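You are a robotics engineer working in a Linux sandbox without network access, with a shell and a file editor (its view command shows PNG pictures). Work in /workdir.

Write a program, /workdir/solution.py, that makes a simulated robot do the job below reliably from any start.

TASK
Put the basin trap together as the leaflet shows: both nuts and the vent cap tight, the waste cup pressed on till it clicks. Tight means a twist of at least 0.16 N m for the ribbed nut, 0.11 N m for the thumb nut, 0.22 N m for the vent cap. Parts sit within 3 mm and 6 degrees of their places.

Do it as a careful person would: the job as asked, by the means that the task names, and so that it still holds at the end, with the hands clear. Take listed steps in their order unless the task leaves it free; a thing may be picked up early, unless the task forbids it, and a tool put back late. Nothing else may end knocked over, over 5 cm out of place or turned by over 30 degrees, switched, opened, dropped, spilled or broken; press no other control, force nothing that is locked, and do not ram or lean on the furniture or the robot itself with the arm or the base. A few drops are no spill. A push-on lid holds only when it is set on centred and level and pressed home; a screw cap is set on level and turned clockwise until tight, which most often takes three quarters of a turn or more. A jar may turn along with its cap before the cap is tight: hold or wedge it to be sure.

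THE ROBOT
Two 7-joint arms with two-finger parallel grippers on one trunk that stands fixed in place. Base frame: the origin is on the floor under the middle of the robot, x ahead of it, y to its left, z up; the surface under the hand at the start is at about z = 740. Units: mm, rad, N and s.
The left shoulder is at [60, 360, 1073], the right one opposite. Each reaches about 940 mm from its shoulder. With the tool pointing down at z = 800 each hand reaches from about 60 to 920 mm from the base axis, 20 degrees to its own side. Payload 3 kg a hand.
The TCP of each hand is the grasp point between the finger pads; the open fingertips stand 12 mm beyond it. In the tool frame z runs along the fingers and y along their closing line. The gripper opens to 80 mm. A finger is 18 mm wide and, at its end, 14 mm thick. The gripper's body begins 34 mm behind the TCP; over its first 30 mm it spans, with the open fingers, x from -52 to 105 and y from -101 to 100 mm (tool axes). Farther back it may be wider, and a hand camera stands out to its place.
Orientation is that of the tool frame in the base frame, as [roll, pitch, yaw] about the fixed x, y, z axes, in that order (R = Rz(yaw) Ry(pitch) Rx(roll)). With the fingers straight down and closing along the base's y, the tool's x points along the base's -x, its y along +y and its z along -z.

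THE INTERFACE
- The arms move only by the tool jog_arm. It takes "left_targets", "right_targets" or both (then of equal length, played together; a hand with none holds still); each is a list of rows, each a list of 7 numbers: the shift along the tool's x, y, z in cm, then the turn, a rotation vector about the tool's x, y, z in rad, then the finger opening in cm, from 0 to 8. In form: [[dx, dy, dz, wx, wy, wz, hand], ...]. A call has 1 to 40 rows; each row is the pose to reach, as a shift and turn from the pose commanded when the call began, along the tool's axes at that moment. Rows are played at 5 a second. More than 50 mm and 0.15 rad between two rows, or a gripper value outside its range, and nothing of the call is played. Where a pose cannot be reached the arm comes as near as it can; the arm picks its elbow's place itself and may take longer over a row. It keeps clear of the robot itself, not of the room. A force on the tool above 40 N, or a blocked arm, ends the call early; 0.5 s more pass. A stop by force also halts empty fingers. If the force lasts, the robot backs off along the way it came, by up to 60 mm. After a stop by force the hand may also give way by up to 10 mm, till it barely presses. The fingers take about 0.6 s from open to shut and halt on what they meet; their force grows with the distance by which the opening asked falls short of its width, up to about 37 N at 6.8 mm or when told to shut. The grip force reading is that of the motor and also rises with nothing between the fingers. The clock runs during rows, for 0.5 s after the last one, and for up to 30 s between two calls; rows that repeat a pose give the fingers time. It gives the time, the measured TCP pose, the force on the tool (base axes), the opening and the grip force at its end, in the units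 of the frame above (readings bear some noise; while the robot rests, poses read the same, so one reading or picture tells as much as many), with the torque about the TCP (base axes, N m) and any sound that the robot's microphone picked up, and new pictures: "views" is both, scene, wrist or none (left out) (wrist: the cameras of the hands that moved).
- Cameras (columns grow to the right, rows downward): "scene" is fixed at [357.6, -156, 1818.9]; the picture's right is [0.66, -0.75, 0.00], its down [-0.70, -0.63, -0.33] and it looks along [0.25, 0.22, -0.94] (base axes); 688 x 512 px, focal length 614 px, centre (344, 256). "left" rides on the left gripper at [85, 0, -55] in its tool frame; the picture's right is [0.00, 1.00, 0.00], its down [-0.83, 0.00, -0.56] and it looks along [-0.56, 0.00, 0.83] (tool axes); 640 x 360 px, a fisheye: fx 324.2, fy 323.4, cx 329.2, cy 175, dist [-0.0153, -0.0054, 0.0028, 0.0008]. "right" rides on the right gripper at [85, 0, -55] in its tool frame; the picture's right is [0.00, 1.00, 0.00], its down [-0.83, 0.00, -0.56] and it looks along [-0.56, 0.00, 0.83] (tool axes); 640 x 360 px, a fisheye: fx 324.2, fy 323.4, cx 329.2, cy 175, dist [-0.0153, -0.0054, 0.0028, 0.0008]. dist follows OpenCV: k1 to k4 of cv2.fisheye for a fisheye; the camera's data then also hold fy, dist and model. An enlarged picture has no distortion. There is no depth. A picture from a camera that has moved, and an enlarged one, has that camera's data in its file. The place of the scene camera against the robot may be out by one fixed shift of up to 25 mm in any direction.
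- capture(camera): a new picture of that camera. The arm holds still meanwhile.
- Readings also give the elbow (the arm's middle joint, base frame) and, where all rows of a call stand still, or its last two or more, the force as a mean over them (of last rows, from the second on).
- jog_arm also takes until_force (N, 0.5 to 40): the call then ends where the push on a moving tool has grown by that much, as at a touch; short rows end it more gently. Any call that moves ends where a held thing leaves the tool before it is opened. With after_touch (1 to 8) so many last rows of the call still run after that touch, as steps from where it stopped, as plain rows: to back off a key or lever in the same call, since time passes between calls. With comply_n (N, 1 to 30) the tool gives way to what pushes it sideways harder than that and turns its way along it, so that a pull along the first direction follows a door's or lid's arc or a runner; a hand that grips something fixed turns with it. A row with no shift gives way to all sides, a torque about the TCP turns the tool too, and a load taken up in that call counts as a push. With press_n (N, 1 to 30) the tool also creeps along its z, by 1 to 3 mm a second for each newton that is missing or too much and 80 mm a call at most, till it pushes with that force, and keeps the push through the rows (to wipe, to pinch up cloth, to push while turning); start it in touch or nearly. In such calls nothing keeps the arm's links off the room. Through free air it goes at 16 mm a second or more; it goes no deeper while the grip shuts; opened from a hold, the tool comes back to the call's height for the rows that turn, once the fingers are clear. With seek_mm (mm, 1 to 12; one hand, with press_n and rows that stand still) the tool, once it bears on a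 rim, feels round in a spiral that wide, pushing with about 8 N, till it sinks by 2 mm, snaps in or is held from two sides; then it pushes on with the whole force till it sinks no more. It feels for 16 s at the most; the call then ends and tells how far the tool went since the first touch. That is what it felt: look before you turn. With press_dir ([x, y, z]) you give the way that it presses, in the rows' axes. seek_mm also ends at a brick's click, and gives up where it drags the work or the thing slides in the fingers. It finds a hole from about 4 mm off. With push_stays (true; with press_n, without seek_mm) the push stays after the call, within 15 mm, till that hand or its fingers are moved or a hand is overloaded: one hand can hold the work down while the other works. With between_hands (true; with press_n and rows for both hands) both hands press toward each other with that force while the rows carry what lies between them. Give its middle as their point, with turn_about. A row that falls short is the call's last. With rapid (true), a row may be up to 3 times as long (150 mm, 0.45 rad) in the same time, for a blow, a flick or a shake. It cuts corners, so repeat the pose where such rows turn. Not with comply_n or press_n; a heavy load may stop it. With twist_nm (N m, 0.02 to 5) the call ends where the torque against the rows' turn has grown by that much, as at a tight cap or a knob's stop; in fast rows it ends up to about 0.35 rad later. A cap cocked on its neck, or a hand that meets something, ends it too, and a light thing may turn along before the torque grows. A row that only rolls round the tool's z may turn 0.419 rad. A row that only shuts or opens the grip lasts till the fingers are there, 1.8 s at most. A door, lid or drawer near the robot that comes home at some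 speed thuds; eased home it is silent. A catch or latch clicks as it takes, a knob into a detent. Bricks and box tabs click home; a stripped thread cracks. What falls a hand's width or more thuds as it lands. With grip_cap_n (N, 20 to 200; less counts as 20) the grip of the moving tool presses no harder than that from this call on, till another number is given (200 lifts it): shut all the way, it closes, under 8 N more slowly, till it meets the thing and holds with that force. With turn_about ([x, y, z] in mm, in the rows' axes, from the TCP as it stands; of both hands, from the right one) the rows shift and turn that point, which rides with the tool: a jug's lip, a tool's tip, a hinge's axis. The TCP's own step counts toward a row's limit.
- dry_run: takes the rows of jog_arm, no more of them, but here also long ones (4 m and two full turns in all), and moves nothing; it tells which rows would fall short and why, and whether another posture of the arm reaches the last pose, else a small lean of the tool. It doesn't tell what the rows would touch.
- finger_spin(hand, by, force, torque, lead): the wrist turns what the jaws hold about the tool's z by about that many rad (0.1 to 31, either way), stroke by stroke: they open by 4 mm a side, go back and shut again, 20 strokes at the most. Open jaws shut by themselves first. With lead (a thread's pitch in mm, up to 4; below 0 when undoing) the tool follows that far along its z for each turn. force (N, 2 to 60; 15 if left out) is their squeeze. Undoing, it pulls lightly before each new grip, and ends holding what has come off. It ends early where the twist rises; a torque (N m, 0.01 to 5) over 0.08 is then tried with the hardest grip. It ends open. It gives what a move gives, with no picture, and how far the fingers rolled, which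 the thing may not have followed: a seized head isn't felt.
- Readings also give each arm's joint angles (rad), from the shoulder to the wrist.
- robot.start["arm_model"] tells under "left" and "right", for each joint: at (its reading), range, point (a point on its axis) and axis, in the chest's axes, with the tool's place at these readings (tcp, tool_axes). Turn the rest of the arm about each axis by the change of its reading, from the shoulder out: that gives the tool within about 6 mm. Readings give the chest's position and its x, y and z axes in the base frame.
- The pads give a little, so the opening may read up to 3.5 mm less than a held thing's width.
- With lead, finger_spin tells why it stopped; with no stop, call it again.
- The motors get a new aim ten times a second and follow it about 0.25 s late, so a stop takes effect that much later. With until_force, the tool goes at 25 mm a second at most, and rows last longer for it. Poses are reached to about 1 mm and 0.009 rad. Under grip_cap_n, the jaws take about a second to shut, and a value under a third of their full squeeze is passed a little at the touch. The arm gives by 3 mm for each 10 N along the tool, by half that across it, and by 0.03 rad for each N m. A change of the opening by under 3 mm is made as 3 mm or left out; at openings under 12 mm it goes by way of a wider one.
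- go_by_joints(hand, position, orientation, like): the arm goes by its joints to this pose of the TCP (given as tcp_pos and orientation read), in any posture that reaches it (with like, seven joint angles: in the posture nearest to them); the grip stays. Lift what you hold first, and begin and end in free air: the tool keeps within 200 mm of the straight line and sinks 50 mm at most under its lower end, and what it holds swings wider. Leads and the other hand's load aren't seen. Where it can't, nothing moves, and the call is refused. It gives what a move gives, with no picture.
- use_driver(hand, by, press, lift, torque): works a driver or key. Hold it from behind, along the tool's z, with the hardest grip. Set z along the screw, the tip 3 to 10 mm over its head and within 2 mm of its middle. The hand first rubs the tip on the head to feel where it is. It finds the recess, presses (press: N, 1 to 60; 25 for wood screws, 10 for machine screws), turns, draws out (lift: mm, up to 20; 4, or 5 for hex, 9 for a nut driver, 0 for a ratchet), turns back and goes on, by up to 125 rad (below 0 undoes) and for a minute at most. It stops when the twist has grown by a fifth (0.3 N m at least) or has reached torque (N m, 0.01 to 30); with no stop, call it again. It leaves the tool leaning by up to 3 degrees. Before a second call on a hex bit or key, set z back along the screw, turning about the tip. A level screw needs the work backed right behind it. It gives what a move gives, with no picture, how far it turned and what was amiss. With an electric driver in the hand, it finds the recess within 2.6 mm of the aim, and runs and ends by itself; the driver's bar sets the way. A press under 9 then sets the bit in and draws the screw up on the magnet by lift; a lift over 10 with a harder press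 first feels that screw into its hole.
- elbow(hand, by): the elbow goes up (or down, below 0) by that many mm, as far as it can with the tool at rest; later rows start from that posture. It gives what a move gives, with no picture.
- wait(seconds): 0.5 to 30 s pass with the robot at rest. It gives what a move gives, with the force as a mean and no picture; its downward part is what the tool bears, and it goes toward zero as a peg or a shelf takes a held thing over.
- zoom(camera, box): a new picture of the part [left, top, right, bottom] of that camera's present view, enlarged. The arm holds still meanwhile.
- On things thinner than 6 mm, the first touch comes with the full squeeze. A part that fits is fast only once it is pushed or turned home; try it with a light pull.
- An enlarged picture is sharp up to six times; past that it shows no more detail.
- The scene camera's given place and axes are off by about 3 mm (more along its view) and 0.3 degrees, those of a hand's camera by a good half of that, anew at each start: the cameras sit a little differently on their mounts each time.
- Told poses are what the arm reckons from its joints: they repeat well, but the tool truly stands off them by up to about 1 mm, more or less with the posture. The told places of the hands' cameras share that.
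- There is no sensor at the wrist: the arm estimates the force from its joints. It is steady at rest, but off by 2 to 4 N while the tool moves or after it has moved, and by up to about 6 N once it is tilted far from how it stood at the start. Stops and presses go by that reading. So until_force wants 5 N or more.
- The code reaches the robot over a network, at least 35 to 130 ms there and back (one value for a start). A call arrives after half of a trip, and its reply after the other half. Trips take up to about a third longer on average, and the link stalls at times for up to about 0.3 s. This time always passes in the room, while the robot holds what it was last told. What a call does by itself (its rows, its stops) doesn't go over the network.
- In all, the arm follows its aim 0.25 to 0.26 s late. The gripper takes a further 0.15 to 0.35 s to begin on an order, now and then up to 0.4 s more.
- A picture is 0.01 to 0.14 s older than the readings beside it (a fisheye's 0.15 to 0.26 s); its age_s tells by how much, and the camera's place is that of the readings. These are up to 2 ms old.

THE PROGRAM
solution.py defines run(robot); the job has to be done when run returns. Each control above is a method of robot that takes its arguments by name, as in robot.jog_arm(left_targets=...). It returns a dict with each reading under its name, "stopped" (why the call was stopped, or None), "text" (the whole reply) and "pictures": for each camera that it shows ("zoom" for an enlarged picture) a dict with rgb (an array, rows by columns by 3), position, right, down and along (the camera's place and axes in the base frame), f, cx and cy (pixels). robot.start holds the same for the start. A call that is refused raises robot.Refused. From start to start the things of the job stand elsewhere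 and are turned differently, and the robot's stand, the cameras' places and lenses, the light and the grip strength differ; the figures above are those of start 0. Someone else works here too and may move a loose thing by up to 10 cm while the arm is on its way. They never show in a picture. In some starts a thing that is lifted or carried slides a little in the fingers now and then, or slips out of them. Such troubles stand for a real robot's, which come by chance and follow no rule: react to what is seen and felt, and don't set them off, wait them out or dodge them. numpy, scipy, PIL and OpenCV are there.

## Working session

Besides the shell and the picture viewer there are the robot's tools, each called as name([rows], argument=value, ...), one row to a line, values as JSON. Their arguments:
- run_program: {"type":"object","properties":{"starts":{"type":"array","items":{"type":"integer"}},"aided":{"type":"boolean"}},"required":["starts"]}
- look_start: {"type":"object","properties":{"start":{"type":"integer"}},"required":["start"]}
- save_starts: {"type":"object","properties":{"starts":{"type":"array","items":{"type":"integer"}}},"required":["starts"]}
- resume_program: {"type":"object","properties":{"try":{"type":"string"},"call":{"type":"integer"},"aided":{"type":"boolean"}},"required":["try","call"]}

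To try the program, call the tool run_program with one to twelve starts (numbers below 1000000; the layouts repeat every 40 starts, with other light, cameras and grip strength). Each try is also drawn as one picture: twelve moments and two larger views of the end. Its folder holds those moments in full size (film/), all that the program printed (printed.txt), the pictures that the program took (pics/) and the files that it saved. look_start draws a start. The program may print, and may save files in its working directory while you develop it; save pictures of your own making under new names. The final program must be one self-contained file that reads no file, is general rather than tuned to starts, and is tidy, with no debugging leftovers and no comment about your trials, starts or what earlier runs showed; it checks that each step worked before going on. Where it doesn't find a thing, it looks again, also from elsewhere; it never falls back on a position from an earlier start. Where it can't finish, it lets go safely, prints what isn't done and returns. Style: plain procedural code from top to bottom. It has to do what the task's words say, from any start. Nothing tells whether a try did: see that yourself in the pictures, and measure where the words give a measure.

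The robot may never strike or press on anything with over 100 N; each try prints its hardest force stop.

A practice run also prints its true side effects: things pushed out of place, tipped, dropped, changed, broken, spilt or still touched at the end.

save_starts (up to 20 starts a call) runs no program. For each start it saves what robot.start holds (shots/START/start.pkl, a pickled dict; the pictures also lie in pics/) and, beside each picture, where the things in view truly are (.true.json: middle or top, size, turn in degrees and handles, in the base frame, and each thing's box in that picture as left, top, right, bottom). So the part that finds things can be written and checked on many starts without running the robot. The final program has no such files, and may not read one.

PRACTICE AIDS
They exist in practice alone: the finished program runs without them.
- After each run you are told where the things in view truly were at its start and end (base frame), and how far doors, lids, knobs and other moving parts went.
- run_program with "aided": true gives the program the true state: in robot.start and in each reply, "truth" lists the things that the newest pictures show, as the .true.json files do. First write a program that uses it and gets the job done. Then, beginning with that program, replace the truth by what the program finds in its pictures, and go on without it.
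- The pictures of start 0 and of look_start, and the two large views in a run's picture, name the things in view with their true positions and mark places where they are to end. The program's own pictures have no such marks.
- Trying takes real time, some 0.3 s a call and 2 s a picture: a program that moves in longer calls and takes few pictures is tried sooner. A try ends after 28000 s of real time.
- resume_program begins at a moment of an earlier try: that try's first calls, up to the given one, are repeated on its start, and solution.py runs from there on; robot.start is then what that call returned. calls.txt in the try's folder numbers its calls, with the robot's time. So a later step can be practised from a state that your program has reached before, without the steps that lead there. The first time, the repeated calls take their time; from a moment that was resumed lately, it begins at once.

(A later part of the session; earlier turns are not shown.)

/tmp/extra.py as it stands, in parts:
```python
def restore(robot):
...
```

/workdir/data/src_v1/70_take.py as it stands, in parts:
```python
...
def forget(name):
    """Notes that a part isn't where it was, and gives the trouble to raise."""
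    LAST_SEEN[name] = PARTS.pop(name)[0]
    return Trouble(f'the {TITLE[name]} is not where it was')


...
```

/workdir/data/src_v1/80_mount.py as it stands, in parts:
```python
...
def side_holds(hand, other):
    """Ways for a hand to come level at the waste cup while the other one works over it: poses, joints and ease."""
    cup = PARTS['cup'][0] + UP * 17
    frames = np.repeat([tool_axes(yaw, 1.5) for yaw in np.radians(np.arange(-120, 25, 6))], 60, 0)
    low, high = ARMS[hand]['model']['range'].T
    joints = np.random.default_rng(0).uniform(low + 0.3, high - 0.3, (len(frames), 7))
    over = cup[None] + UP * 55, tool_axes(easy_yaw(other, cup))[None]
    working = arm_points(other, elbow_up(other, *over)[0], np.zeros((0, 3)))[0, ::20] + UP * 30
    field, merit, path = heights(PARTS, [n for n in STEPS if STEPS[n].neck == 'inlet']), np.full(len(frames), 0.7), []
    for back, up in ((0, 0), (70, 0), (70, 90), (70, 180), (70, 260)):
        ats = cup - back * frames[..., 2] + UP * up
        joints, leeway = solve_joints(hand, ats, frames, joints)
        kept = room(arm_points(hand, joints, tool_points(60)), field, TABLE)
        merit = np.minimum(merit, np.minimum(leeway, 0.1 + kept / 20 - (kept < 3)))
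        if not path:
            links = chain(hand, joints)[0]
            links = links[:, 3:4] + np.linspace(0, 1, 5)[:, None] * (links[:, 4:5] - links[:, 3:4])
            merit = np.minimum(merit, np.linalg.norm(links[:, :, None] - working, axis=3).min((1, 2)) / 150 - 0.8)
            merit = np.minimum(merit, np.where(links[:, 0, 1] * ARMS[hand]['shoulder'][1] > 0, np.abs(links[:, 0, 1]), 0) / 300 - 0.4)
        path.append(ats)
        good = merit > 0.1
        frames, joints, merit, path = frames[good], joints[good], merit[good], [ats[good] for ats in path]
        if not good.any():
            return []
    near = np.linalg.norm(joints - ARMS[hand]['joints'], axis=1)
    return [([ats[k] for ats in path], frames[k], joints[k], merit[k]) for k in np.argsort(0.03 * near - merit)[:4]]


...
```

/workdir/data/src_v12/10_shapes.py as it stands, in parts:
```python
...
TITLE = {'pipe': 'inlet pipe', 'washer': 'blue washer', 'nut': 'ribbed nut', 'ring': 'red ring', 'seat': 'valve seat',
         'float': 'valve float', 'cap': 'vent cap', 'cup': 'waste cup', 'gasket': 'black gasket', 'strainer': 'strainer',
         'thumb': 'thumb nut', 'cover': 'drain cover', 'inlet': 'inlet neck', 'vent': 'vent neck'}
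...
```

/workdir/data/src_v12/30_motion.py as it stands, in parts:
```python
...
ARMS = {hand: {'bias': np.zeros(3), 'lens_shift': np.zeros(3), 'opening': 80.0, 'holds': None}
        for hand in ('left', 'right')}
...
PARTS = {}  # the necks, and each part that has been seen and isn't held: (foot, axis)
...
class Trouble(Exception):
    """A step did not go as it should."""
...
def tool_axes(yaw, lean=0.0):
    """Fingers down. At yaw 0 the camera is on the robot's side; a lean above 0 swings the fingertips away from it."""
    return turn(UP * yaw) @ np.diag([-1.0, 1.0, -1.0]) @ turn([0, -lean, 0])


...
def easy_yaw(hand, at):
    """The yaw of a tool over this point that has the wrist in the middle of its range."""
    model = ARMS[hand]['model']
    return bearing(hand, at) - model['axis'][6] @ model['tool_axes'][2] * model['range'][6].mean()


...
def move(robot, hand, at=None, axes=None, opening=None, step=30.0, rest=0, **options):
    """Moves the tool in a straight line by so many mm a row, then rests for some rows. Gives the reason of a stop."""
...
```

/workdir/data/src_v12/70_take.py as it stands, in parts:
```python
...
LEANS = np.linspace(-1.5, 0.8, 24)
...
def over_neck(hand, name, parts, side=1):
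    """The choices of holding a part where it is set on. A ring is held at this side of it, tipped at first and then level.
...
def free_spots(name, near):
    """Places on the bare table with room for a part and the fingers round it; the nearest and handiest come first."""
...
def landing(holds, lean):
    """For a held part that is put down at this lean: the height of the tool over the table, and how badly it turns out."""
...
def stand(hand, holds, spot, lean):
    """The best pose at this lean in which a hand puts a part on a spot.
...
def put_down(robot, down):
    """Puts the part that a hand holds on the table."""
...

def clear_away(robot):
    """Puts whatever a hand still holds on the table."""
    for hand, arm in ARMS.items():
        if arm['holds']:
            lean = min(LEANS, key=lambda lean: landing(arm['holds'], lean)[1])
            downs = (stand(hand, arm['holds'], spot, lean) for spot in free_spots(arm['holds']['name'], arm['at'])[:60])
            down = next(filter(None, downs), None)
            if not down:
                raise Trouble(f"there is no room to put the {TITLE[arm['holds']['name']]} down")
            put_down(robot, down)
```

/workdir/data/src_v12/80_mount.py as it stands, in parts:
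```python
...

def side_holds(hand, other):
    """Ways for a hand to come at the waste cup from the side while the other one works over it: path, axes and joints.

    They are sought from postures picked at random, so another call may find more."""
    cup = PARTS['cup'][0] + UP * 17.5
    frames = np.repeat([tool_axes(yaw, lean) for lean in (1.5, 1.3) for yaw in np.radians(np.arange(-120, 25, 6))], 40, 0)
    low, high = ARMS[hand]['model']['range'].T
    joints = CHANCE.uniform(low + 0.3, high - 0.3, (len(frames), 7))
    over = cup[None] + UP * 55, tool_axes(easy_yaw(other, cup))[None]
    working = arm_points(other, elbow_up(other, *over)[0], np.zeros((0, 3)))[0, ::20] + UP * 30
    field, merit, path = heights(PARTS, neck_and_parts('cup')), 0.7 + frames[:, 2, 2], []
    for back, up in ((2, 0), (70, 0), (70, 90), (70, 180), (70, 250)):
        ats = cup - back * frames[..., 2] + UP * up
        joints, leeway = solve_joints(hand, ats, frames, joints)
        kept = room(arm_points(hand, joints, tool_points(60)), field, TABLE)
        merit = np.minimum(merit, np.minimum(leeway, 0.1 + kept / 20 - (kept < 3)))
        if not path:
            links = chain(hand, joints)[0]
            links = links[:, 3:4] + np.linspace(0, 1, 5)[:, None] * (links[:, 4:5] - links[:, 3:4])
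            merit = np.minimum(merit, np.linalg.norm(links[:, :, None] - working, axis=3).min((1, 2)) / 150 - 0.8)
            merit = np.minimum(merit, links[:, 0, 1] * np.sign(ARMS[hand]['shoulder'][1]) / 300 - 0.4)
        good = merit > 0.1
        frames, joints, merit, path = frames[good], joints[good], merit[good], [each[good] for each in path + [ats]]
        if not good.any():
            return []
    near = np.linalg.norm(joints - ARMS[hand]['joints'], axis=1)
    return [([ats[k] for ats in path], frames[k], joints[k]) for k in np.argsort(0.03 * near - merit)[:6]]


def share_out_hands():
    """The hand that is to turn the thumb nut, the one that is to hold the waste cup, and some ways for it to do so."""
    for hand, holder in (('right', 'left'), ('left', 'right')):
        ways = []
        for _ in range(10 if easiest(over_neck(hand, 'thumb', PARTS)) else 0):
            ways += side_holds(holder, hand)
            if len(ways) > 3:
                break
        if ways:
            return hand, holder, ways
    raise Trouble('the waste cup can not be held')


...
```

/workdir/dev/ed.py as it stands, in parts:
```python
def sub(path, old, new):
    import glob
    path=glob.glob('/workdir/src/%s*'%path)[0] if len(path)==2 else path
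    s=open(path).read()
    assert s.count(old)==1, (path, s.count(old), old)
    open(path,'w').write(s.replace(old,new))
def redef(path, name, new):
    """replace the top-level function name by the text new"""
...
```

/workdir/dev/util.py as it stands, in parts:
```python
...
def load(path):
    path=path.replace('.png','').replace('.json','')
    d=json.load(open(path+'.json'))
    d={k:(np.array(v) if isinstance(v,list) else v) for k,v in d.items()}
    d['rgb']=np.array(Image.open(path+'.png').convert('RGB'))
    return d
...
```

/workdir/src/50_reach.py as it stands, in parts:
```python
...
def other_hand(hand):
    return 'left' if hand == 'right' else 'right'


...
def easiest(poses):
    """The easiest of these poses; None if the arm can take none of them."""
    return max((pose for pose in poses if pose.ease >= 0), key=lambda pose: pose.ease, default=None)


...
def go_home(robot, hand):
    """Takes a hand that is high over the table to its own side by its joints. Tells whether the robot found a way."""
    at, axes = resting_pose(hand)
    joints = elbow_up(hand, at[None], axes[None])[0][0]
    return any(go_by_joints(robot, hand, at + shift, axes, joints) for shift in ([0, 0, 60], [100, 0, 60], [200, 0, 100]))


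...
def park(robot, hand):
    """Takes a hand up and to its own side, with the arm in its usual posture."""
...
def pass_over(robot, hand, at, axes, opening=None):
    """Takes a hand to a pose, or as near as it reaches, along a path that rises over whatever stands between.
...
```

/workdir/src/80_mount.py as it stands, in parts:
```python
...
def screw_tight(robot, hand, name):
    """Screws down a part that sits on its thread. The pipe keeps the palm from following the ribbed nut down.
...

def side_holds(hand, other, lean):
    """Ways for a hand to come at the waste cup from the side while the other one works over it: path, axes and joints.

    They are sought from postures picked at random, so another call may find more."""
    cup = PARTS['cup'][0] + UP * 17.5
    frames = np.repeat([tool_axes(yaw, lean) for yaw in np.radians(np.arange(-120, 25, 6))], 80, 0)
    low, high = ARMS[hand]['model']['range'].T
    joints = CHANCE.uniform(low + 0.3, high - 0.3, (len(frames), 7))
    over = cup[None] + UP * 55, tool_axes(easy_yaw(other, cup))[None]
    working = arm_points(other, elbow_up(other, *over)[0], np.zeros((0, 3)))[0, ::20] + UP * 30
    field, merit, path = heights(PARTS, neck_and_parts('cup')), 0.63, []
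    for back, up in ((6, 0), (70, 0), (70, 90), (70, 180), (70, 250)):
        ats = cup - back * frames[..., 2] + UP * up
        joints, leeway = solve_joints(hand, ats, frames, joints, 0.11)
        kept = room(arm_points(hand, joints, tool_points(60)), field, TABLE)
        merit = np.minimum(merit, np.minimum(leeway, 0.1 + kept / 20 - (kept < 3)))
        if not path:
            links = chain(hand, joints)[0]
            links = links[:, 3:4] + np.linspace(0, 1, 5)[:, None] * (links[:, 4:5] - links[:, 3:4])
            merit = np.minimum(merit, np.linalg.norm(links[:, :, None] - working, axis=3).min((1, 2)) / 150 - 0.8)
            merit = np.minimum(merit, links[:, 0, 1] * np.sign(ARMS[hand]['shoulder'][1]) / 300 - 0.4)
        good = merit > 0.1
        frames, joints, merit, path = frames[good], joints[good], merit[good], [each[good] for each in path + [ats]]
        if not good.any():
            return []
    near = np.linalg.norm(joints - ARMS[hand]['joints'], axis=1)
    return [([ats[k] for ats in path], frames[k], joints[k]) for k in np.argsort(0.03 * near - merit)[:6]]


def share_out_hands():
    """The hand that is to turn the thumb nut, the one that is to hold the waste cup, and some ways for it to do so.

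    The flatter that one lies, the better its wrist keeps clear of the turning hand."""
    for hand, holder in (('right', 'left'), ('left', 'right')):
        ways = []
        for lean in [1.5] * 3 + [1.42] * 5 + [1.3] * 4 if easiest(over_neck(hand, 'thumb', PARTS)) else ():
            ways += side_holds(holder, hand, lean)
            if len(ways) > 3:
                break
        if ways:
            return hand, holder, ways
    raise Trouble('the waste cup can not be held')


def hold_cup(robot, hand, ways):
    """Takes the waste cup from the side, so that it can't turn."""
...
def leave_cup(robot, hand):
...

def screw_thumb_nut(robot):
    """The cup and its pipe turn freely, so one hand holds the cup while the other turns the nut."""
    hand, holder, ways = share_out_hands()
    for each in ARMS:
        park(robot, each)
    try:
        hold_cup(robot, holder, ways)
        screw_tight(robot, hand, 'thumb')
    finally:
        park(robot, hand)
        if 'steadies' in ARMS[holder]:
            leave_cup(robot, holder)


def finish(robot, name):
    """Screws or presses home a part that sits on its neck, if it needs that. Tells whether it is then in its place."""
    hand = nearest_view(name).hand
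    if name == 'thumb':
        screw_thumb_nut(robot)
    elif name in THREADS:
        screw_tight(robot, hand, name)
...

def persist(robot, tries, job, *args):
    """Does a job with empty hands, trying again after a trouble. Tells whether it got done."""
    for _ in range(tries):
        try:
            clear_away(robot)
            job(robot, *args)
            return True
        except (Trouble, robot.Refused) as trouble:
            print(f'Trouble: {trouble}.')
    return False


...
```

```bash
cd /workdir; cat > /tmp/e.py <<'E'
import sys; sys.path.insert(0,'dev')
from ed import *
sub('80','def side_holds(hand, other, lean):','def side_holds(hand, other):')
sub('80','''    They are sought from postures picked at random, so another call may find more."""''','''    It lies nearly flat, to keep its wrist under the other hand. Postures are sought at random: another call may find more."""''')
sub('80',"tool_axes(yaw, lean) for yaw in np.radians(np.arange(-120, 25, 6))","tool_axes(yaw, 1.5) for yaw in np.radians(np.arange(-120, 25, 6))")
sub('80','''so.

    The flatter that one lies, the better its wrist keeps clear of the turning hand."""''','''so."""''')
sub('80','''        for lean in [1.5] * 3 + [1.42] * 5 + [1.3] * 4 if easiest(over_neck(hand, 'thumb', PARTS)) else ():
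            ways += side_holds(holder, hand, lean)''','''        for _ in range(10 if easiest(over_neck(hand, 'thumb', PARTS)) else 0):
            ways += side_holds(holder, hand)''')
sub('80','''    It lies nearly flat, to keep its wrist under the other hand. Postures are sought at random: another call may find more."""''','''    It lies nearly flat, to keep its wrist low. The postures are sought at random, so another call may find more."""''')
redef('80','screw_thumb_nut','''
def screw_thumb_nut(robot):
    """The cup and its pipe turn freely, so one hand holds the cup while the other turns the nut.

    That one comes and goes by its own side of the trap, where it is clear of the holding arm."""
    hand, holder, ways = share_out_hands()
    beside = PARTS['cup'][0] + [-40, np.copysign(220, ARMS[hand]['shoulder'][1]), 190]
    axes = tool_axes(easy_yaw(hand, beside))
    for each in ARMS:
        park(robot, each)
    try:
        hold_cup(robot, holder, ways)
        pass_over(robot, hand, beside, axes)
        screw_tight(robot, hand, 'thumb')
    finally:
        if 'steadies' in ARMS[holder]:
            pass_over(robot, hand, beside, axes)
            park(robot, hand)
            leave_cup(robot, holder)
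''')
E
python3 /tmp/e.py; sed -n '/^def side_holds/,/^def finish/p' src/80_mount.py | head -5; grep -n "steadies" src/*.py; sed -n '/^\[297 /,/^\[33[0-9] /p' runs/085_start73/log.txt | cut -c1-200 | head -40; grep -l "hold_cup.* r \[" runs/*/log.txt
```

```text
def side_holds(hand, other):
    """Ways for a hand to come at the waste cup from the side while the other one works over it: path, axes and joints.

    It lies nearly flat, to keep its wrist low. The postures are sought at random, so another call may find more."""
    cup = PARTS['cup'][0] + UP * 17.5
src/50_reach.py:222:    if 'steadies' not in ARMS[other_hand(hand)]:
src/80_mount.py:205:    arm['steadies'] = path, axes
src/80_mount.py:217:    path, axes = arm.pop('steadies')
src/80_mount.py:239:        if 'steadies' in ARMS[holder]:
[297 t797] let_go<set_on  l [ 690.4  163.6 1012.7] w 36.6 F [1.6 0.1 1.6]  
[297 t797] == screw_thumb_nut 
[298 t803] park<screw_thumb_nut  l [ 690.3  163.6 1018.6] w 36.6 F [ 1.7 -0.1  1.7]  
[299 t808] park<screw_thumb_nut  l [ 347.5  428.4 1122.7] w 36.6 F [ 1.5 -2.2  0.4]  
[300 t812] go_by_joints<hold_cup go_by_joints r [ 622.8  164.1 1186.5] w 65.3 F [ 3.7  0.5 -1.7]  
[301 t816] hold_cup<screw_thumb_nut  r [622.7 163.4 935.9] w 62.3 F [4.4 1.  0.5]  
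[302 t820] hold_cup<screw_thumb_nut  r [687.9 163.5 917.8] w 62.3 F [-0.4  1.5 -1.2] {'until_force': 8} 
[303 t821] hold_cup<screw_thumb_nut  r [688.2 164.  917.9] w 40.1 F [ 1.8  2.3 -2.5]  
[305 t828] screw_tight<screw_thumb_nut  l [690.5 165.4 992.9] w 39.5 F [ 1.  -0.3  2.1] {'until_force': 6} ['TOUCH']
[306 t829] screw_tight<screw_thumb_nut  l [690.6 165.1 992.8] w 39.5 F [ 1.2 -0.4  2.5] {'until_force': 6} ['TOUCH']
[307 t830] screw_tight<screw_thumb_nut  l [690.5 165.2 992.8] w 39.5 F [ 1.  -1.4  2. ] {'until_force': 6} ['TOUCH']
[308 t832] screw_tight<screw_thumb_nut  l [690.5 165.3 992.8] w 0.0 F [ 1.  -1.6  1. ]  
[309 t834] screw_tight<screw_thumb_nut  l [691.3 165.9 993.1] w 39.0 F [ 1.  -1.9  1.2]  
[310 t835] screw_tight<screw_thumb_nut  l [690.5 165.1 997.3] w 39.0 F [ 0.7 -2.1  1.1]  
[311 t836] park<screw_thumb_nut  l [ 690.4  165.4 1004.3] w 39.0 F [ 0.4 -0.9  2. ]  
[312 t841] park<screw_thumb_nut  l [ 349.3  429.4 1122.5] w 39.0 F [ 1.5 -1.3  0.8]  
[313 t843] leave_cup<screw_thumb_nut  r [688.5 164.  917.8] w 62.1 F [ 2.6  2.1 -0.3]  
[314 t845] leave_cup<screw_thumb_nut  r [622.3 163.7 935.6] w 62.1 F [ 4.7  0.2 -0.8]  
[315 t849] leave_cup<screw_thumb_nut  r [ 623.2  164.1 1186.6] w 62.1 F [ 4.4  1.7 -2.1]  
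[316 t853] go_by_joints<go_home go_by_joints r [ 349.6 -430.6 1183.4] w 62.1 F [1.7 1.2 1. ]  
[316 t853] !! TROUBLE in screw_thumb_nut the thumb nut is not where it should be
[316 t853] !! TROUBLE in mount the thumb nut is not where it should be
[316 t853] == mount thumb
[316 t853] == search thumb
[318 t858]   FIT 65 examine thumb [689.31 165.73 962.9 ] d(tool) [ 0.1 -0.5 -6.1] tilt [ 0.2 -0.3] up 0 share 0.90 sup 38 col 0.87  true [690.0, 165.0, 969.0] tilt 0
[318 t858]   FIT 66 examine thumb [689.25 165.9  963.06] d(tool) [ 0.3 -0.5 -6.3] tilt [-0.1 -0.4] up 0 share 0.94 sup 42 col 0.88  true [690.0, 165.0, 969.0] tilt 0
[318 t858]   FIT 67 examine thumb [689.31 165.73 962.9 ] d(tool) [ 0.1 -0.5  1.9] tilt [ 0.2 -0.3] up 0 share 0.90 sup 38 col 0.87  true [690.0, 165.0, 969.0] tilt 0
[318 t858]   FIT 68 examine thumb [689.23 165.88 963.05] d(tool) [ 0.3 -0.5  1.8] tilt [-0.1 -0.3] up 0 share 0.90 sup 38 col 0.88  true [690.0, 165.0, 969.0] tilt 0
[318 t858]   FIT 69 examine thumb [689.31 165.74 962.92] d(tool) [ 0.1 -0.4  9.9] tilt [ 0.2 -0.3] up 0 share 0.90 sup 38 col 0.87  true [690.0, 165.0, 969.0] tilt 0
[318 t858]   FIT 70 examine thumb [689.25 165.88 963.04] d(tool) [ 0.3 -0.4  9.8] tilt [-0.1 -0.3] up 0 share 0.93 sup 40 col 0.88  true [690.0, 165.0, 969.0] tilt 0
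[318 t858]   -> (array([689.25, 165.9 , 963.06]), array([ 0., -0.,  1.]))
[318 t858] == screw_thumb_nut 
[319 t863] park<screw_thumb_nut  l [ 691.   168.2 1022.3] w 80.0 F [ 2.8 -1.9  1.4]  
[320 t868] park<screw_thumb_nut  l [ 349.4  430.7 1121.3] w 80.0 F [ 0.  -2.4  1.3]  
[321 t872] go_by_joints<hold_cup go_by_joints r [ 631.9  198.2 1186.4] w 62.1 F [4.  1.  0.2]  
[322 t876] hold_cup<screw_thumb_nut  r [631.5 197.8 936.4] w 62.1 F [ 2.8  1.1 -1.1]  
[323 t880] hold_cup<screw_thumb_nut  r [688.4 165.  917.8] w 62.1 F [ 1.2  2.3 -2.5] {'until_force': 8} 
[324 t881] hold_cup<screw_thumb_nut  r [688.5 165.4 917.9] w 40.1 F [ 0.9  2.6 -1.6]  
[325 t884] travel<screw_tight  l [ 529.8  289.4 1061.6] w 38.3 F [ 0.8 -0.7 -0.1]  ['left hand out of reach, approached as far as the arm can: row 10 (row 10: the arm would meet the other arm; short b
[326 t885] park<screw_thumb_nut  l [ 529.6  289.8 1067.9] w 38.3 F [ 0.7 -0.7 -1.3]  
runs/032_start58/log.txt
runs/042_start138/log.txt
runs/042_start98/log.txt
runs/050_start298/log.txt
runs/058_start578/log.txt
runs/085_start73/log.txt
```

```bash
cd /workdir; cat > /tmp/e.py <<'E'
import sys; sys.path.insert(0,'dev')
from ed import *
redef('80','screw_thumb_nut','''
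def screw_thumb_nut(robot):
    """The cup and its pipe turn freely, so one hand holds the cup while the other turns the nut."""
    hand, holder, ways = share_out_hands()
    for each in ARMS:
        park(robot, each)
    hold_cup(robot, holder, ways)
    pass_beside_cup(robot, hand)
    screw_tight(robot, hand, 'thumb')
    leave_cup(robot, holder)
''')
redef('80','leave_cup','''
def pass_beside_cup(robot, hand):
    """The hand that turns the thumb nut comes and goes by its own side of the trap, clear of the arm that holds the cup."""
    at = PARTS['cup'][0] + [-40, np.copysign(220, ARMS[hand]['shoulder'][1]), 190]
    pass_over(robot, hand, at, tool_axes(easy_yaw(hand, at)))


def leave_cup(robot, hand):
    """Lets go of the waste cup, and takes first the other hand away and then this one."""
    arm = ARMS[hand]
    move(robot, hand, opening=62, rest=5)
    pass_beside_cup(robot, other_hand(hand))
    park(robot, other_hand(hand))
    path, axes = arm.pop('steadies')
    move(robot, hand, np.r_[path[1][:2], max(arm['at'][2], path[1][2])], axes, step=10)
    move(robot, hand, path[-1], axes, step=20)
    if not go_home(robot, hand):
        raise Trouble(f'the {hand} hand finds no way back')
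''')
redef('70','clear_away','')
sub('80','''def persist(''','''def clear_away(robot):
    """Lets go of the waste cup if it is still held, and puts whatever a hand carries on the table."""
    for hand, arm in ARMS.items():
        if 'steadies' in arm:
            leave_cup(robot, hand)
        if arm['holds']:
            lean = min(LEANS, key=lambda lean: landing(arm['holds'], lean)[1])
            downs = (stand(hand, arm['holds'], spot, lean) for spot in free_spots(arm['holds']['name'], arm['at'])[:60])
            down = next(filter(None, downs), None)
            if not down:
                raise Trouble(f"there is no room to put the {TITLE[arm['holds']['name']]} down")
            put_down(robot, down)


def persist(''')
E
python3 /tmp/e.py; tail -c 300 src/70_take.py | cat -A | tail -5
dev/rs.sh 085_start73 297 <<'E'
def run(robot):
    restore(robot)
    try:
        if not finish(robot, 'thumb'): raise forget('thumb')
    except Trouble as t:
        print('T', t); persist(robot, 3, mount, 'thumb')
    persist(robot, 3, mount, 'cover')
    for hand in ARMS: persist(robot, 2, park, hand)
E
python3 - <<'E'
import pickle
s=pickle.load(open('/workdir/runs/085_start73/state_297.pkl','rb')); print(s['PARTS'].get('thumb'), s['MOUNTED'])
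E
```

```text
            LAST_SEEN[name] = middle_of(name, *PARTS[name])$
            break$
    raise Trouble(f'no hand gets at the {TITLE[name]}')$
$
$
unused: []
longest line 5572
(array([690.38232582, 165.04086142, 961.7       ]), array([0., 0., 1.])) ['pipe', 'washer', 'nut', 'ring', 'seat', 'float', 'cap', 'cup', 'gasket', 'strainer']
```

resume_program(try="085_start73", call=297, aided=true)

```text
start 73: the program ran to its end; ended at 1064 s after 45 calls; force stops 0; side effects: none; picture: runs/089_start73/film.png
truly, at the start (base frame, mm): inlet pipe middle [609.0, 272.0, 782.0], turned -108.0 degrees; blue washer middle [753.0, 306.0, 761.0], turned -91.0 degrees; red ring middle [758.0, 546.0, 759.0], turned -91.0 degrees; valve seat middle [597.0, 38.0, 752.0], turned 0.0 degrees; valve float middle [663.0, -50.0, 756.0], turned -165.0 degrees; black gasket middle [755.0, 384.0, 760.0], turned -91.0 degrees; strainer middle [756.0, 469.0, 762.0], turned -91.0 degrees; drain cover middle [727.0, -303.0, 751.0], turned 46.0 degrees; ribbed nut middle [561.0, 465.0, 753.0], turned 45.0 degrees; vent cap middle [534.0, -79.0, 761.0], turned 63.0 degrees; waste cup middle [554.0, 179.0, 774.0], turned 117.0 degrees; thumb nut middle [590.0, 89.0, 746.0], turned -155.0 degrees; ribbed board middle [755.0, 424.0, 748.0], turned -91.0 degrees
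truly, at the end (base frame, mm): inlet pipe middle [690.0, 165.0, 877.0], turned -116.0 degrees; blue washer middle [690.0, 165.0, 869.0], turned -119.0 degrees; red ring middle [690.0, 75.0, 870.0], turned -131.0 degrees; valve seat middle [690.0, 75.0, 883.0], turned -51.0 degrees; valve float middle [690.0, 76.0, 891.0], turned -153.0 degrees; black gasket middle [690.0, 164.0, 943.0], turned -114.0 degrees; strainer middle [691.0, 164.0, 951.0], turned -118.0 degrees; drain cover middle [691.0, 165.0, 969.0], turned 79.0 degrees; ribbed nut middle [690.0, 165.0, 864.0], turned 14.0 degrees; vent cap middle [690.0, 75.0, 893.0], turned 55.0 degrees; waste cup middle [690.0, 165.0, 934.0], turned 121.0 degrees; thumb nut middle [690.0, 165.0, 963.0], turned 138.0 degrees
```

```bash
cd /workdir; python3 - <<'E'
import re
p='src/70_take.py'; s=open(p).read(); open(p,'w').write(s.rstrip('\n')+'\n\n\n')
E
for f in src/*; do tail -c 3 $f | xxd | head -1; done; grep -v FIT runs/089_start73/log.txt | cut -c1-260 | head -30
```

```text
[297 t0] == screw_thumb_nut 
[298 t801] park<screw_thumb_nut  l [ 690.3  163.5 1018.9] w 36.6 F [ 1.3 -1.1  2.1]  
[299 t806] park<screw_thumb_nut  l [ 347.8  428.  1122.2] w 36.6 F [ 0.9 -0.7  2.8]  
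[300 t810] go_by_joints<hold_cup go_by_joints r [ 623.5  185.9 1172.8] w 65.3 F [ 3.1  1.4 -1.4]  
[301 t814] hold_cup<screw_thumb_nut  r [624.2 185.1 922.5] w 62.3 F [4.6 1.  0.3]  
[302 t817] hold_cup<screw_thumb_nut  r [684.7 165.2 917.9] w 62.3 F [ 1.5  0.1 -1.9] {'until_force': 8} 
[303 t819] hold_cup<screw_thumb_nut  r [684.  165.7 918. ] w 39.7 F [ 5.9  0.6 -2.2]  
[304 t823] pass_beside_cup<screw_thumb_nut  l [ 651.1  386.7 1089.5] w 36.6 F [ 1.   0.2 -0.5]  
[306 t828] screw_tight<screw_thumb_nut  l [691.  166.4 984.6] w 39.6 F [1.  0.3 2.2] {'until_force': 6} 
[307 t830] screw_tight<screw_thumb_nut  l [690.5 165.7 976.3] w 39.6 F [ 1.6 -1.2  1.2] {'until_force': 5} 
[308 t832] screw_tight<screw_thumb_nut  l [689.9 164.3 975.3] w 23.5 F [-1.9 -2.9  1.2]  
[309 t897] spin<screw_tight finger_spin l [689.  163.5 974. ] w 37.7 F [ 0.7 -1.1  1. ] {'by': 20, 'torque': 0.2, 'lead': 1} ['fingers rolled: 18.675', 'strokes: 7']
[310 t960] spin<screw_tight finger_spin l [688.9 163.4 971.8] w 37.7 F [ 1.9 -1.2 -0.4] {'by': 20, 'torque': 0.2, 'lead': 1} ['fingers rolled: 15.708', 'strokes: 6']
[311 t995] spin<screw_tight finger_spin l [688.7 163.5 971. ] w 37.7 F [ 1.9 -0.4  1. ] {'by': 20, 'torque': 0.2, 'lead': 1} ['fingers rolled: 3.211', 'strokes: 4', 'stopped: the twist at the wrist rose to the torque asked for']
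[312 t997] screw_tight<screw_thumb_nut  l [688.7 163.5 971. ] w 37.7 F [ 1.7 -0.3  1. ]  
[313 t998] screw_tight<screw_thumb_nut  l [689.7 165.1 997.8] w 37.7 F [ 1.  -1.1  1. ]  
[314 t1000] leave_cup<screw_thumb_nut  r [684.2 166.  917.9] w 61.7 F [ 4.8  1.3 -4.4]  
[315 t1001] pass_beside_cup<leave_cup  l [ 689.6  165.2 1007.2] w 37.7 F [ 1.5 -1.8  0.9]  
[316 t1005] pass_beside_cup<leave_cup  l [ 650.   384.7 1090.4] w 37.7 F [ 0.9 -1.4  2.8]  
[317 t1006] park<leave_cup  l [ 649.9  384.9 1093.2] w 37.7 F [ 1.2 -1.6  2.2]  
[318 t1010] park<leave_cup  l [ 349.6  428.5 1123.7] w 37.7 F [ 1.5 -1.   1.9]  
[319 t1012] leave_cup<screw_thumb_nut  r [623.5 185.6 922.4] w 61.7 F [ 5.5  0.8 -2.3]  
[320 t1015] leave_cup<screw_thumb_nut  r [ 623.6  185.4 1172.3] w 61.7 F [ 3.  -0.9 -3.4]  
[321 t1019] go_by_joints<go_home go_by_joints r [ 349.8 -430.5 1183. ] w 61.7 F [ 2.7  0.7 -0.7]  
[321 t1019] == in_place thumb
[323 t1024]   -> True
[323 t1024] == mount cover
[326 t1033] take<mount  l [ 662.2 -129.1  779.4] w 67.0 F [-0.1 -1.   0.7]  
[327 t1035] take<mount  l [ 662.1 -129.3  757.3] w 67.0 F [ 0.1 -0.6  1.8] {'until_force': 8} 
[328 t1036] take<mount  l [ 661.6 -129.4  757.1] w 52.1 F [ 0.4 -0.6  1.3]  bash: xxd: command not found
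bash: xxd: command not found
bash: xxd: command not found
bash: xxd: command not found
bash: xxd: command not found
bash: xxd: command not found
bash: xxd: command not found
bash: xxd: command not found
bash: xxd: command not found
```

```bash
cd /workdir; grep -n "TROUBLE\|== mount\|== search\|== bring" runs/085_start33/log.txt | cut -c1-160 | head -40; grep -n "TROUBLE\|== mount\|== search\|== bring" runs/085_start71/log.txt | cut -c1-160 | head -30;  grep -n "TROUBLE\|== mount\|== search\|== bring" runs/085_start75/log.txt | cut -c1-160 | head -50
```

```text
25:[55 t150] == bring float
37:[68 t184] == bring cover
47:[78 t213] == mount pipe
64:[98 t250] == mount washer
86:[120 t288] == mount nut
93:[128 t305] !! TROUBLE in mount the ribbed nut slipped out of the fingers
94:[128 t305] == mount nut
95:[128 t305] == search nut
127:[166 t416] !! TROUBLE in search the ribbed nut is not to be seen
128:[166 t416] !! TROUBLE in mount the ribbed nut is not to be seen
129:[166 t416] == mount nut
130:[166 t416] == search nut
163:[206 t533] !! TROUBLE in search the ribbed nut is not to be seen
164:[206 t533] !! TROUBLE in mount the ribbed nut is not to be seen
165:[206 t533] == mount nut
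166:[206 t533] == search nut
198:[245 t649] !! TROUBLE in search the ribbed nut is not to be seen
199:[245 t649] !! TROUBLE in mount the ribbed nut is not to be seen
200:[245 t649] == mount nut
201:[245 t649] == search nut
247:[292 t785] !! TROUBLE in search the ribbed nut is not to be seen
248:[292 t785] !! TROUBLE in mount the ribbed nut is not to be seen
249:[292 t785] == mount nut
250:[292 t785] == search nut
293:[337 t921] !! TROUBLE in search the ribbed nut is not to be seen
294:[337 t921] !! TROUBLE in mount the ribbed nut is not to be seen
295:[337 t921] == mount nut
296:[337 t921] == search nut
330:[379 t1045] !! TROUBLE in search the ribbed nut is not to be seen
331:[379 t1045] !! TROUBLE in mount the ribbed nut is not to be seen
332:[379 t1045] == mount nut
333:[379 t1045] == search nut
376:[421 t1173] !! TROUBLE in search the ribbed nut is not to be seen
377:[421 t1173] !! TROUBLE in mount the ribbed nut is not to be seen
19:[50 t143] == bring nut
30:[64 t187] == bring float
42:[79 t229] == mount pipe
58:[97 t267] == mount washer
80:[119 t305] == mount nut
104:[147 t447] == mount ring
112:[156 t465] !! TROUBLE in mount the red ring slipped out of the fingers
113:[156 t465] == mount ring
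114:[156 t465] == search ring
134:[173 t500] !! TROUBLE in mount the red ring is not where it should be
135:[173 t500] == mount ring
136:[173 t500] == search ring
156:[190 t536] !! TROUBLE in mount the red ring is not where it should be
157:[190 t536] == mount ring
158:[190 t536] == search ring
178:[207 t571] !! TROUBLE in mount the red ring is not where it should be
179:[207 t571] == mount ring
180:[207 t571] == search ring
200:[224 t608] !! TROUBLE in mount the red ring is not where it should be
201:[224 t608] == mount ring
202:[224 t608] == search ring
222:[241 t642] !! TROUBLE in mount the red ring is not where it should be
223:[241 t642] == mount ring
224:[241 t642] == search ring
245:[259 t681] !! TROUBLE in mount the red ring is not where it should be
246:[259 t681] == mount ring
247:[259 t681] == search ring
267:[276 t718] !! TROUBLE in mount the red ring is not where it should be
21:[54 t144] == bring float
28:[61 t166] !! TROUBLE in bring the valve float slipped out of the fingers
29:[61 t166] !! TROUBLE in make_handy the valve float slipped out of the fingers
30:[61 t166] == search float
39:[70 t184] == bring float
50:[83 t218] == mount pipe
67:[103 t259] == mount washer
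90:[125 t295] == mount nut
114:[152 t438] == mount ring
136:[174 t478] == mount seat
152:[193 t516] == mount float
168:[212 t552] == mount cap
170:[216 t568] !! TROUBLE in mount the vent cap is not where it should be
171:[216 t568] == mount cap
172:[216 t568] == search cap
197:[249 t657] !! TROUBLE in search the vent cap is not to be seen
198:[249 t657] !! TROUBLE in mount the vent cap is not to be seen
199:[249 t657] == mount cap
200:[249 t657] == search cap
221:[283 t754] !! TROUBLE in search the vent cap is not to be seen
222:[283 t754] !! TROUBLE in mount the vent cap is not to be seen
223:[283 t754] == mount cap
224:[283 t754] == search cap
238:[311 t824] !! TROUBLE in search the vent cap is not to be seen
239:[311 t824] !! TROUBLE in mount the vent cap is not to be seen
240:[311 t824] == mount cap
241:[311 t824] == search cap
254:[338 t894] !! TROUBLE in search the vent cap is not to be seen
255:[338 t894] !! TROUBLE in mount the vent cap is not to be seen
256:[338 t894] == mount cap
257:[338 t894] == search cap
281:[370 t983] == bring cap
283:[372 t994] !! TROUBLE in bring the vent cap is not where it should be
284:[372 t994] !! TROUBLE in mount the vent cap is not where it should be
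285:[372 t994] == mount cap
286:[372 t994] == search cap
308:[402 t1076] == bring cap
310:[404 t1087] !! TROUBLE in bring the vent cap is not where it should be
311:[404 t1087] !! TROUBLE in mount the vent cap is not where it should be
312:[404 t1087] == mount cap
313:[404 t1087] == search cap
326:[431 t1152] !! TROUBLE in search the vent cap is not to be seen
327:[431 t1152] !! TROUBLE in mount the vent cap is not to be seen
```

```bash
cd /workdir; sed -n '1,20p' runs/085_start75/log.txt | cut -c1-420 | grep -E "survey|\{|find|->" ; sed -n '168,220p' runs/085_start75/log.txt | cut -c1-250; sed -n '275,284p' runs/085_start75/log.txt | cut -c1-250
```

```text
[0 t0] == survey 
[22 t51]   -> pipe[550, -13, 740]0.68 washer[774, 243, 757]0.62 nut[579, 386, 740]0.57 ring[800, 479, 757]0.68 seat[798, -197, 740]0.73 float[640, -113, 740]0.71 cap[800, -73, 740]0.75 cup[553, 301, 740]0.67 gasket[783, 319, 757]0.51 strainer[791, 404, 757]0.70 thumb[585, -176, 740]0.70 cover[552, -85, 740]0.64
[22 t51]   -> {'trap': ([690.0, 23.0], 0.0), 'board': ([783.0, 356.0], -0.1), 'leaflet': ([1008.0, 107.0], 0.28)}
[27 t78] raise_elbow<travel elbow l [690.2  68.6 920.1] w 80.0 F [-1.1 -0.1  0.1] {'by': 200} ['left hand out of reach, approached as far as the arm can: row 1']
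[30 t84] raise_elbow<travel elbow l [689.4  67.3 919.8] w 80.0 F [-1.9 -0.1 -1.6] {'by': 200} ['left hand out of reach, approached as far as the arm can: row 1']
[31 t84]   -> [ 0.94 -1.06 -0.02]
[41 t108]   -> [-1.55 -1.82  3.44]
[44 t118] raise_elbow<park elbow r [ 350.  -429.2 1124.2] w 80.0 F [-1.3  0.6  1.1] {'by': 200} ['right hand out of reach, approached as far as the arm can: row 1']
[212 t552] == mount cap
[216 t568]   FIT 48 aim_at cap [801.86 -63.34 746.85] d(tool) [-3.8 -9.1 -6.9] tilt [-0.1  0.1] up 0 share 0.25 sup -44 col 0.07  true [819.0, -14.0, 761.0] tilt 0
[216 t568] !! TROUBLE in mount the vent cap is not where it should be
[216 t568] == mount cap
[216 t568] == search cap
[223 t581]   -> cap[821, -11, 740]0.78 cup[553, 306, 740]0.63 gasket[781, 317, 757]0.58 strainer[791, 404, 757]0.86 thumb[585, -179, 740]0.93 cover[552, -87, 740]0.88
[225 t590]   FIT 49 examine cap [ 414.93 -575.79  760.39] d(tool) [17.3 -3.4  2.1] tilt [ -2.5 -56.7] up 98 share 0.05 sup -87 col 0.43  true [819.0, -14.0, 761.0] tilt 0
[225 t590]   FIT 50 examine cap [ 420.77 -604.58  755.73] d(tool) [10.7 -0.8  6.7] tilt [-9.8 56.4] up 90 share 0.32 sup -42 col 0.42  true [819.0, -14.0, 761.0] tilt 0
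[225 t590]   FIT 51 examine cap [ 449.63 -596.08  762.  ] d(tool) [  0.7 -20.6   0.7] tilt [56.   7.9] up 99 share 0.13 sup -53 col 0.54  true [819.0, -14.0, 761.0] tilt 0
[225 t590]   FIT 52 examine cap [ 425.71 -581.64  738.62] d(tool) [9.2 1.5 1.4] tilt [0.  0.1] up 0 share 0.07 sup -66 col 0.31  true [819.0, -14.0, 761.0] tilt 0
[225 t590]   FIT 53 examine cap [ 418.76 -582.71  739.1 ] d(tool) [16.2  2.   0.9] tilt [-21.1   4.1] up 22 share 0.08 sup -58 col 0.23  true [819.0, -14.0, 761.0] tilt 0
[225 t590]   FIT 54 examine cap [ 425.98 -582.4   774.55] d(tool) [7.7 2.4 6.3] tilt [-0.  -0.1] up 180 share 0.11 sup -92 col 0.32  true [819.0, -14.0, 761.0] tilt 0
[225 t590]   FIT 55 examine cap [ 430.81 -578.72  777.91] d(tool) [2.1 4.9 2.9] tilt [13.8 -1.5] up 166 share 0.11 sup -87 col 0.28  true [819.0, -14.0, 761.0] tilt 0
[225 t590]   FIT 56 examine cap [ 425.65 -604.31  751.83] d(tool) [ 4.1  6.2 10.6] tilt [-9.8 56.4] up 90 share 0.31 sup -49 col 0.42  true [819.0, -14.0, 761.0] tilt 0
[225 t590]   FIT 57 examine cap [ 417.08 -563.69  760.94] d(tool) [14.3  0.1  1.5] tilt [  9.1 -56.6] up 90 share 0.24 sup -37 col 0.43  true [819.0, -14.0, 761.0] tilt 0
[225 t590]   FIT 58 examine cap [ 410.05 -583.14  754.55] d(tool) [-2.7 12.8  8.2] tilt [-56.3  -2.3] up 80 share 0.13 sup -86 col 0.37  true [819.0, -14.0, 761.0] tilt 0
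[228 t600] raise_elbow<park elbow r [ 350.  -430.6 1122.7] w 80.0 F [-0.4  0.4  1.7] {'by': 200} ['right hand out of reach, approached as far as the arm can: row 1']
[229 t602] go_by_joints<park go_by_joints r [ 350.1 -430.2 1123. ] w 80.0 F [-1.   1.3  1.5]  
[246 t642]   -> cap[821, -12, 740]0.75 cup[553, 299, 740]0.88 gasket[782, 318, 757]0.65 strainer[791, 403, 757]0.87 thumb[584, -179, 740]0.89 cover[552, -86, 740]0.88
[249 t657]   FIT 59 examine cap [784.28 694.35 744.72] d(tool) [-9.2 -4.6 17.7] tilt [ 9.5 56.5] up 90 share 0.51 sup -8 col 0.74  true [819.0, -14.0, 761.0] tilt 0
[249 t657]   FIT 60 examine cap [791.41 734.42 763.05] d(tool) [-7.  -7.1 -0.6] tilt [ -9.4 -56.5] up 90 share 0.67 sup -1 col 0.49  true [819.0, -14.0, 761.0] tilt 0
[249 t657]   FIT 61 examine cap [795.89 710.68 765.11] d(tool) [-5.  -3.9 -2.7] tilt [55.8 -9.1] up 99 share 0.14 sup -48 col 0.56  true [819.0, -14.0, 761.0] tilt 0
[249 t657]   FIT 62 examine cap [784.55 734.42 735.14] d(tool) [5.6 9.1 4.9] tilt [0.  0.1] up 0 share 0.14 sup -58 col 0.88  true [819.0, -14.0, 761.0] tilt 0
[249 t657]   FIT 63 examine cap [803.19 743.66 737.96] d(tool) [-9.2 23.8  2.1] tilt [ 12.4 -24. ] up 28 share 0.37 sup -40 col 0.86  true [819.0, -14.0, 761.0] tilt 0
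[249 t657]   FIT 64 examine cap [784.98 717.01 770.58] d(tool) [ 3.8 -7.6 10.2] tilt [-0.  -0.1] up 180 share 0.18 sup -77 col 0.57  true [819.0, -14.0, 761.0] tilt 0
[249 t657]   FIT 65 examine cap [778.15 739.1  784.47] d(tool) [17.3 11.2 -3.7] tilt [-25.9  -4.6] up 153 share 0.28 sup -62 col 0.85  true [819.0, -14.0, 761.0] tilt 0
[249 t657]   FIT 66 examine cap [781.43 735.95 758.12] d(tool) [-6.2 -4.7  4.3] tilt [ -9.3 -56.5] up 90 share 0.50 sup -17 col 0.52  true [819.0, -14.0, 761.0] tilt 0
[249 t657]   FIT 67 examine cap [784.43 694.3  744.28] d(tool) [-0.2 -8.7 18.2] tilt [ 9.4 56.5] up 90 share 0.50 sup -9 col 0.74  true [819.0, -14.0, 761.0] tilt 0
[249 t657]   FIT 68 examine cap [758.72 736.62 765.22] d(tool) [-0.2 21.8 -2.7] tilt [-56.6  -1.9] up 81 share 0.27 sup -58 col 0.68  true [819.0, -14.0, 761.0] tilt 0
[249 t657] !! TROUBLE in search the vent cap is not to be seen
[249 t657] !! TROUBLE in mount the vent cap is not to be seen
[249 t657] == mount cap
[249 t657] == search cap
[257 t680]   -> cap[821, -11, 740]0.78 cup[553, 306, 740]0.64 gasket[782, 320, 757]0.59 strainer[791, 404, 757]0.85 thumb[583, -179, 740]0.92 cover[552, -87, 740]0.88
[260 t692]   FIT 69 examine cap [435.42 342.04 779.91] d(tool) [ -4.9   4.  -17.5] tilt [32.9 44.1] up 106 share 0.04 sup -61 col 0.04  true [819.0, -14.0, 761.0] tilt 0
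[260 t692]   FIT 70 examine cap [407.91 373.11 760.83] d(tool) [ 13.6 -17.7   1.7] tilt [-49.3 -29.1] up 87 share 0.15 sup -81 col 0.54  true [819.0, -14.0, 761.0] tilt 0
[260 t692]   FIT 71 examine cap [429.92 359.25 743.65] d(tool) [ 0.3 -4.1 -3.6] tilt [ 0.2 -0.1] up 0 share 0.03 sup -69 col 0.23  true [819.0, -14.0, 761.0] tilt 0
[260 t692]   FIT 72 examine cap [447.66 340.89 751.13] d(tool) [-25.2  -5.  -11.2] tilt [24.1  4.3] up 25 share 0.11 sup -60 col 0.00  true [819.0, -14.0, 761.0] tilt 0
[260 t692]   FIT 73 examine cap [431.65 356.12 774.91] d(tool) [-3.1 -5.2  5.9] tilt [-0.2  0.1] up 180 share 0.08 sup -95 col 0.25  true [819.0, -14.0, 761.0] tilt 0
[260 t692]   FIT 74 examine cap [432.77 357.28 769.25] d(tool) [-3.2 -3.5 11.5] tilt [14.9  1.6] up 165 share 0.08 sup -92 col 0.31  true [819.0, -14.0, 761.0] tilt 0
[260 t692]   FIT 75 examine cap [410.19 370.84 756.22] d(tool) [  4.8 -22.1   6.3] tilt [-50.4 -26.7] up 85 share 0.17 sup -78 col 0.51  true [819.0, -14.0, 761.0] tilt 0
[260 t692]   FIT 76 examine cap [441.12 330.2  766.94] d(tool) [-11.7   3.8  -4.5] tilt [40.3 40.8] up 89 share 0.09 sup -58 col 0.00  true [819.0, -14.0, 761.0] tilt 0
[264 t705]   FIT 77 examine cap [ 423.11 -604.01  750.2 ] d(tool) [ 6.4  3.  12.3] tilt [-10.8  56.3] up 90 share 0.34 sup -44 col 0.42  true [819.0, -14.0, 761.0] tilt 0
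[264 t705]   FIT 78 examine cap [ 418.03 -563.08  759.32] d(tool) [12.7  2.5  3.1] tilt [ 10.  -56.4] up 91 share 0.24 sup -37 col 0.43  true [819.0, -14.0, 761.0] tilt 0
[264 t705]   FIT 79 examine cap [ 450.14 -606.74  760.28] d(tool) [  1.1 -28.4   2.5] tilt [55.6 11.5] up 98 share 0.09 sup -54 col 0.54  true [819.0, -14.0, 761.0] tilt 0
[264 t705]   FIT 80 examine cap [ 429.72 -581.05  732.23] d(tool) [3.7 2.9 7.8] tilt [-0.1 -0.1] up 0 share 0.08 sup -68 col 0.30  true [819.0, -14.0, 761.0] tilt 0
[264 t705]   FIT 81 examine cap [ 449.6  -573.48  743.15] d(tool) [-17.4   5.6  -3.1] tilt [18.4 -2.1] up 19 share 0.07 sup -68 col 0.01  true [819.0, -14.0, 761.0] tilt 0
[264 t705]   FIT 82 examine cap [ 428.29 -581.6   770.42] d(tool) [ 4.1  7.6 10.4] tilt [0.1 0.1] up 180 share 0.05 sup -98 col 0.32  true [819.0, -14.0, 761.0] tilt 0
[264 t705]   FIT 83 examine cap [ 435.92 -579.47  770.56] d(tool) [-3.8  7.9 10.2] tilt [13.3  0.6] up 167 share 0.12 sup -87 col 0.27  true [819.0, -14.0, 761.0] tilt 0
[264 t705]   FIT 84 examine cap [ 416.69 -563.46  762.07] d(tool) [12.7  4.2  0.4] tilt [ 10.8 -56.3] up 90 share 0.25 sup -42 col 0.35  true [819.0, -14.0, 761.0] tilt 0
[264 t705]   FIT 85 examine cap [ 422.39 -604.04  751.64] d(tool) [ 8.5  1.4 10.8] tilt [-10.8  56.3] up 90 share 0.33 sup -45 col 0.42  true [819.0, -14.0, 761.0] tilt 0
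[264 t705]   FIT 86 examine cap [ 407.73 -582.32  759.67] d(tool) [-2.3 16.8  3. ] tilt [-56.5  -1.8] up 80 share 0.13 sup -85 col 0.36  true [819.0, -14.0, 761.0] tilt 0
[283 t754]   -> cap[820, -12, 740]0.79 cup[553, 299, 740]0.84 gasket[782, 317, 757]0.69 strainer[791, 403, 757]0.87 thumb[585, -178, 740]0.85 cover[551, -87, 740]0.89
[370 t983]   FIT 120 examine cap [701.92 723.82 737.5 ] d(tool) [10.6 -3.2  2.5] tilt [-12.2  19.6] up 24 share 0.25 sup -37 col 0.81  true [819.0, -14.0, 761.0] tilt 0
[370 t983]   FIT 121 examine cap [712.48 733.78 779.64] d(tool) [ 2.5 10.5  1.1] tilt [-0.   0.2] up 180 share 0.17 sup -73 col 0.86  true [819.0, -14.0, 761.0] tilt 0
[370 t983]   FIT 122 examine cap [713.82 734.55 773.13] d(tool) [ 1.4 11.6  7.6] tilt [ 12.  -19.6] up 156 share 0.30 sup -55 col 0.78  true [819.0, -14.0, 761.0] tilt 0
[370 t983]   FIT 123 examine cap [709.9  710.77 772.78] d(tool) [  5.5   8.  -10.3] tilt [14.8 52.9] up 107 share 0.73 sup 3 col 0.72  true [819.0, -14.0, 761.0] tilt 0
[370 t983]   FIT 124 examine cap [719.3  733.25 764.91] d(tool) [-13.4  -5.8  -2.4] tilt [ -8.4 -56.7] up 90 share 0.69 sup 11 col 0.49  true [819.0, -14.0, 761.0] tilt 0
[370 t983]   -> (array([712.79, 710.9 , 772.94]), array([-0.  ,  0.96, -0.29]))
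[370 t983] == bring cap
[372 t994]   FIT 125 aim_at cap [706.92 704.69 777.15] d(tool) [-7.1 -5.9 -2.2] tilt [56.8 -5.3] up 112 share 0.24 sup -45 col 0.12  true [819.0, -14.0, 761.0] tilt 0
[372 t994] !! TROUBLE in bring the vent cap is not where it should be
[372 t994] !! TROUBLE in mount the vent cap is not where it should be
```

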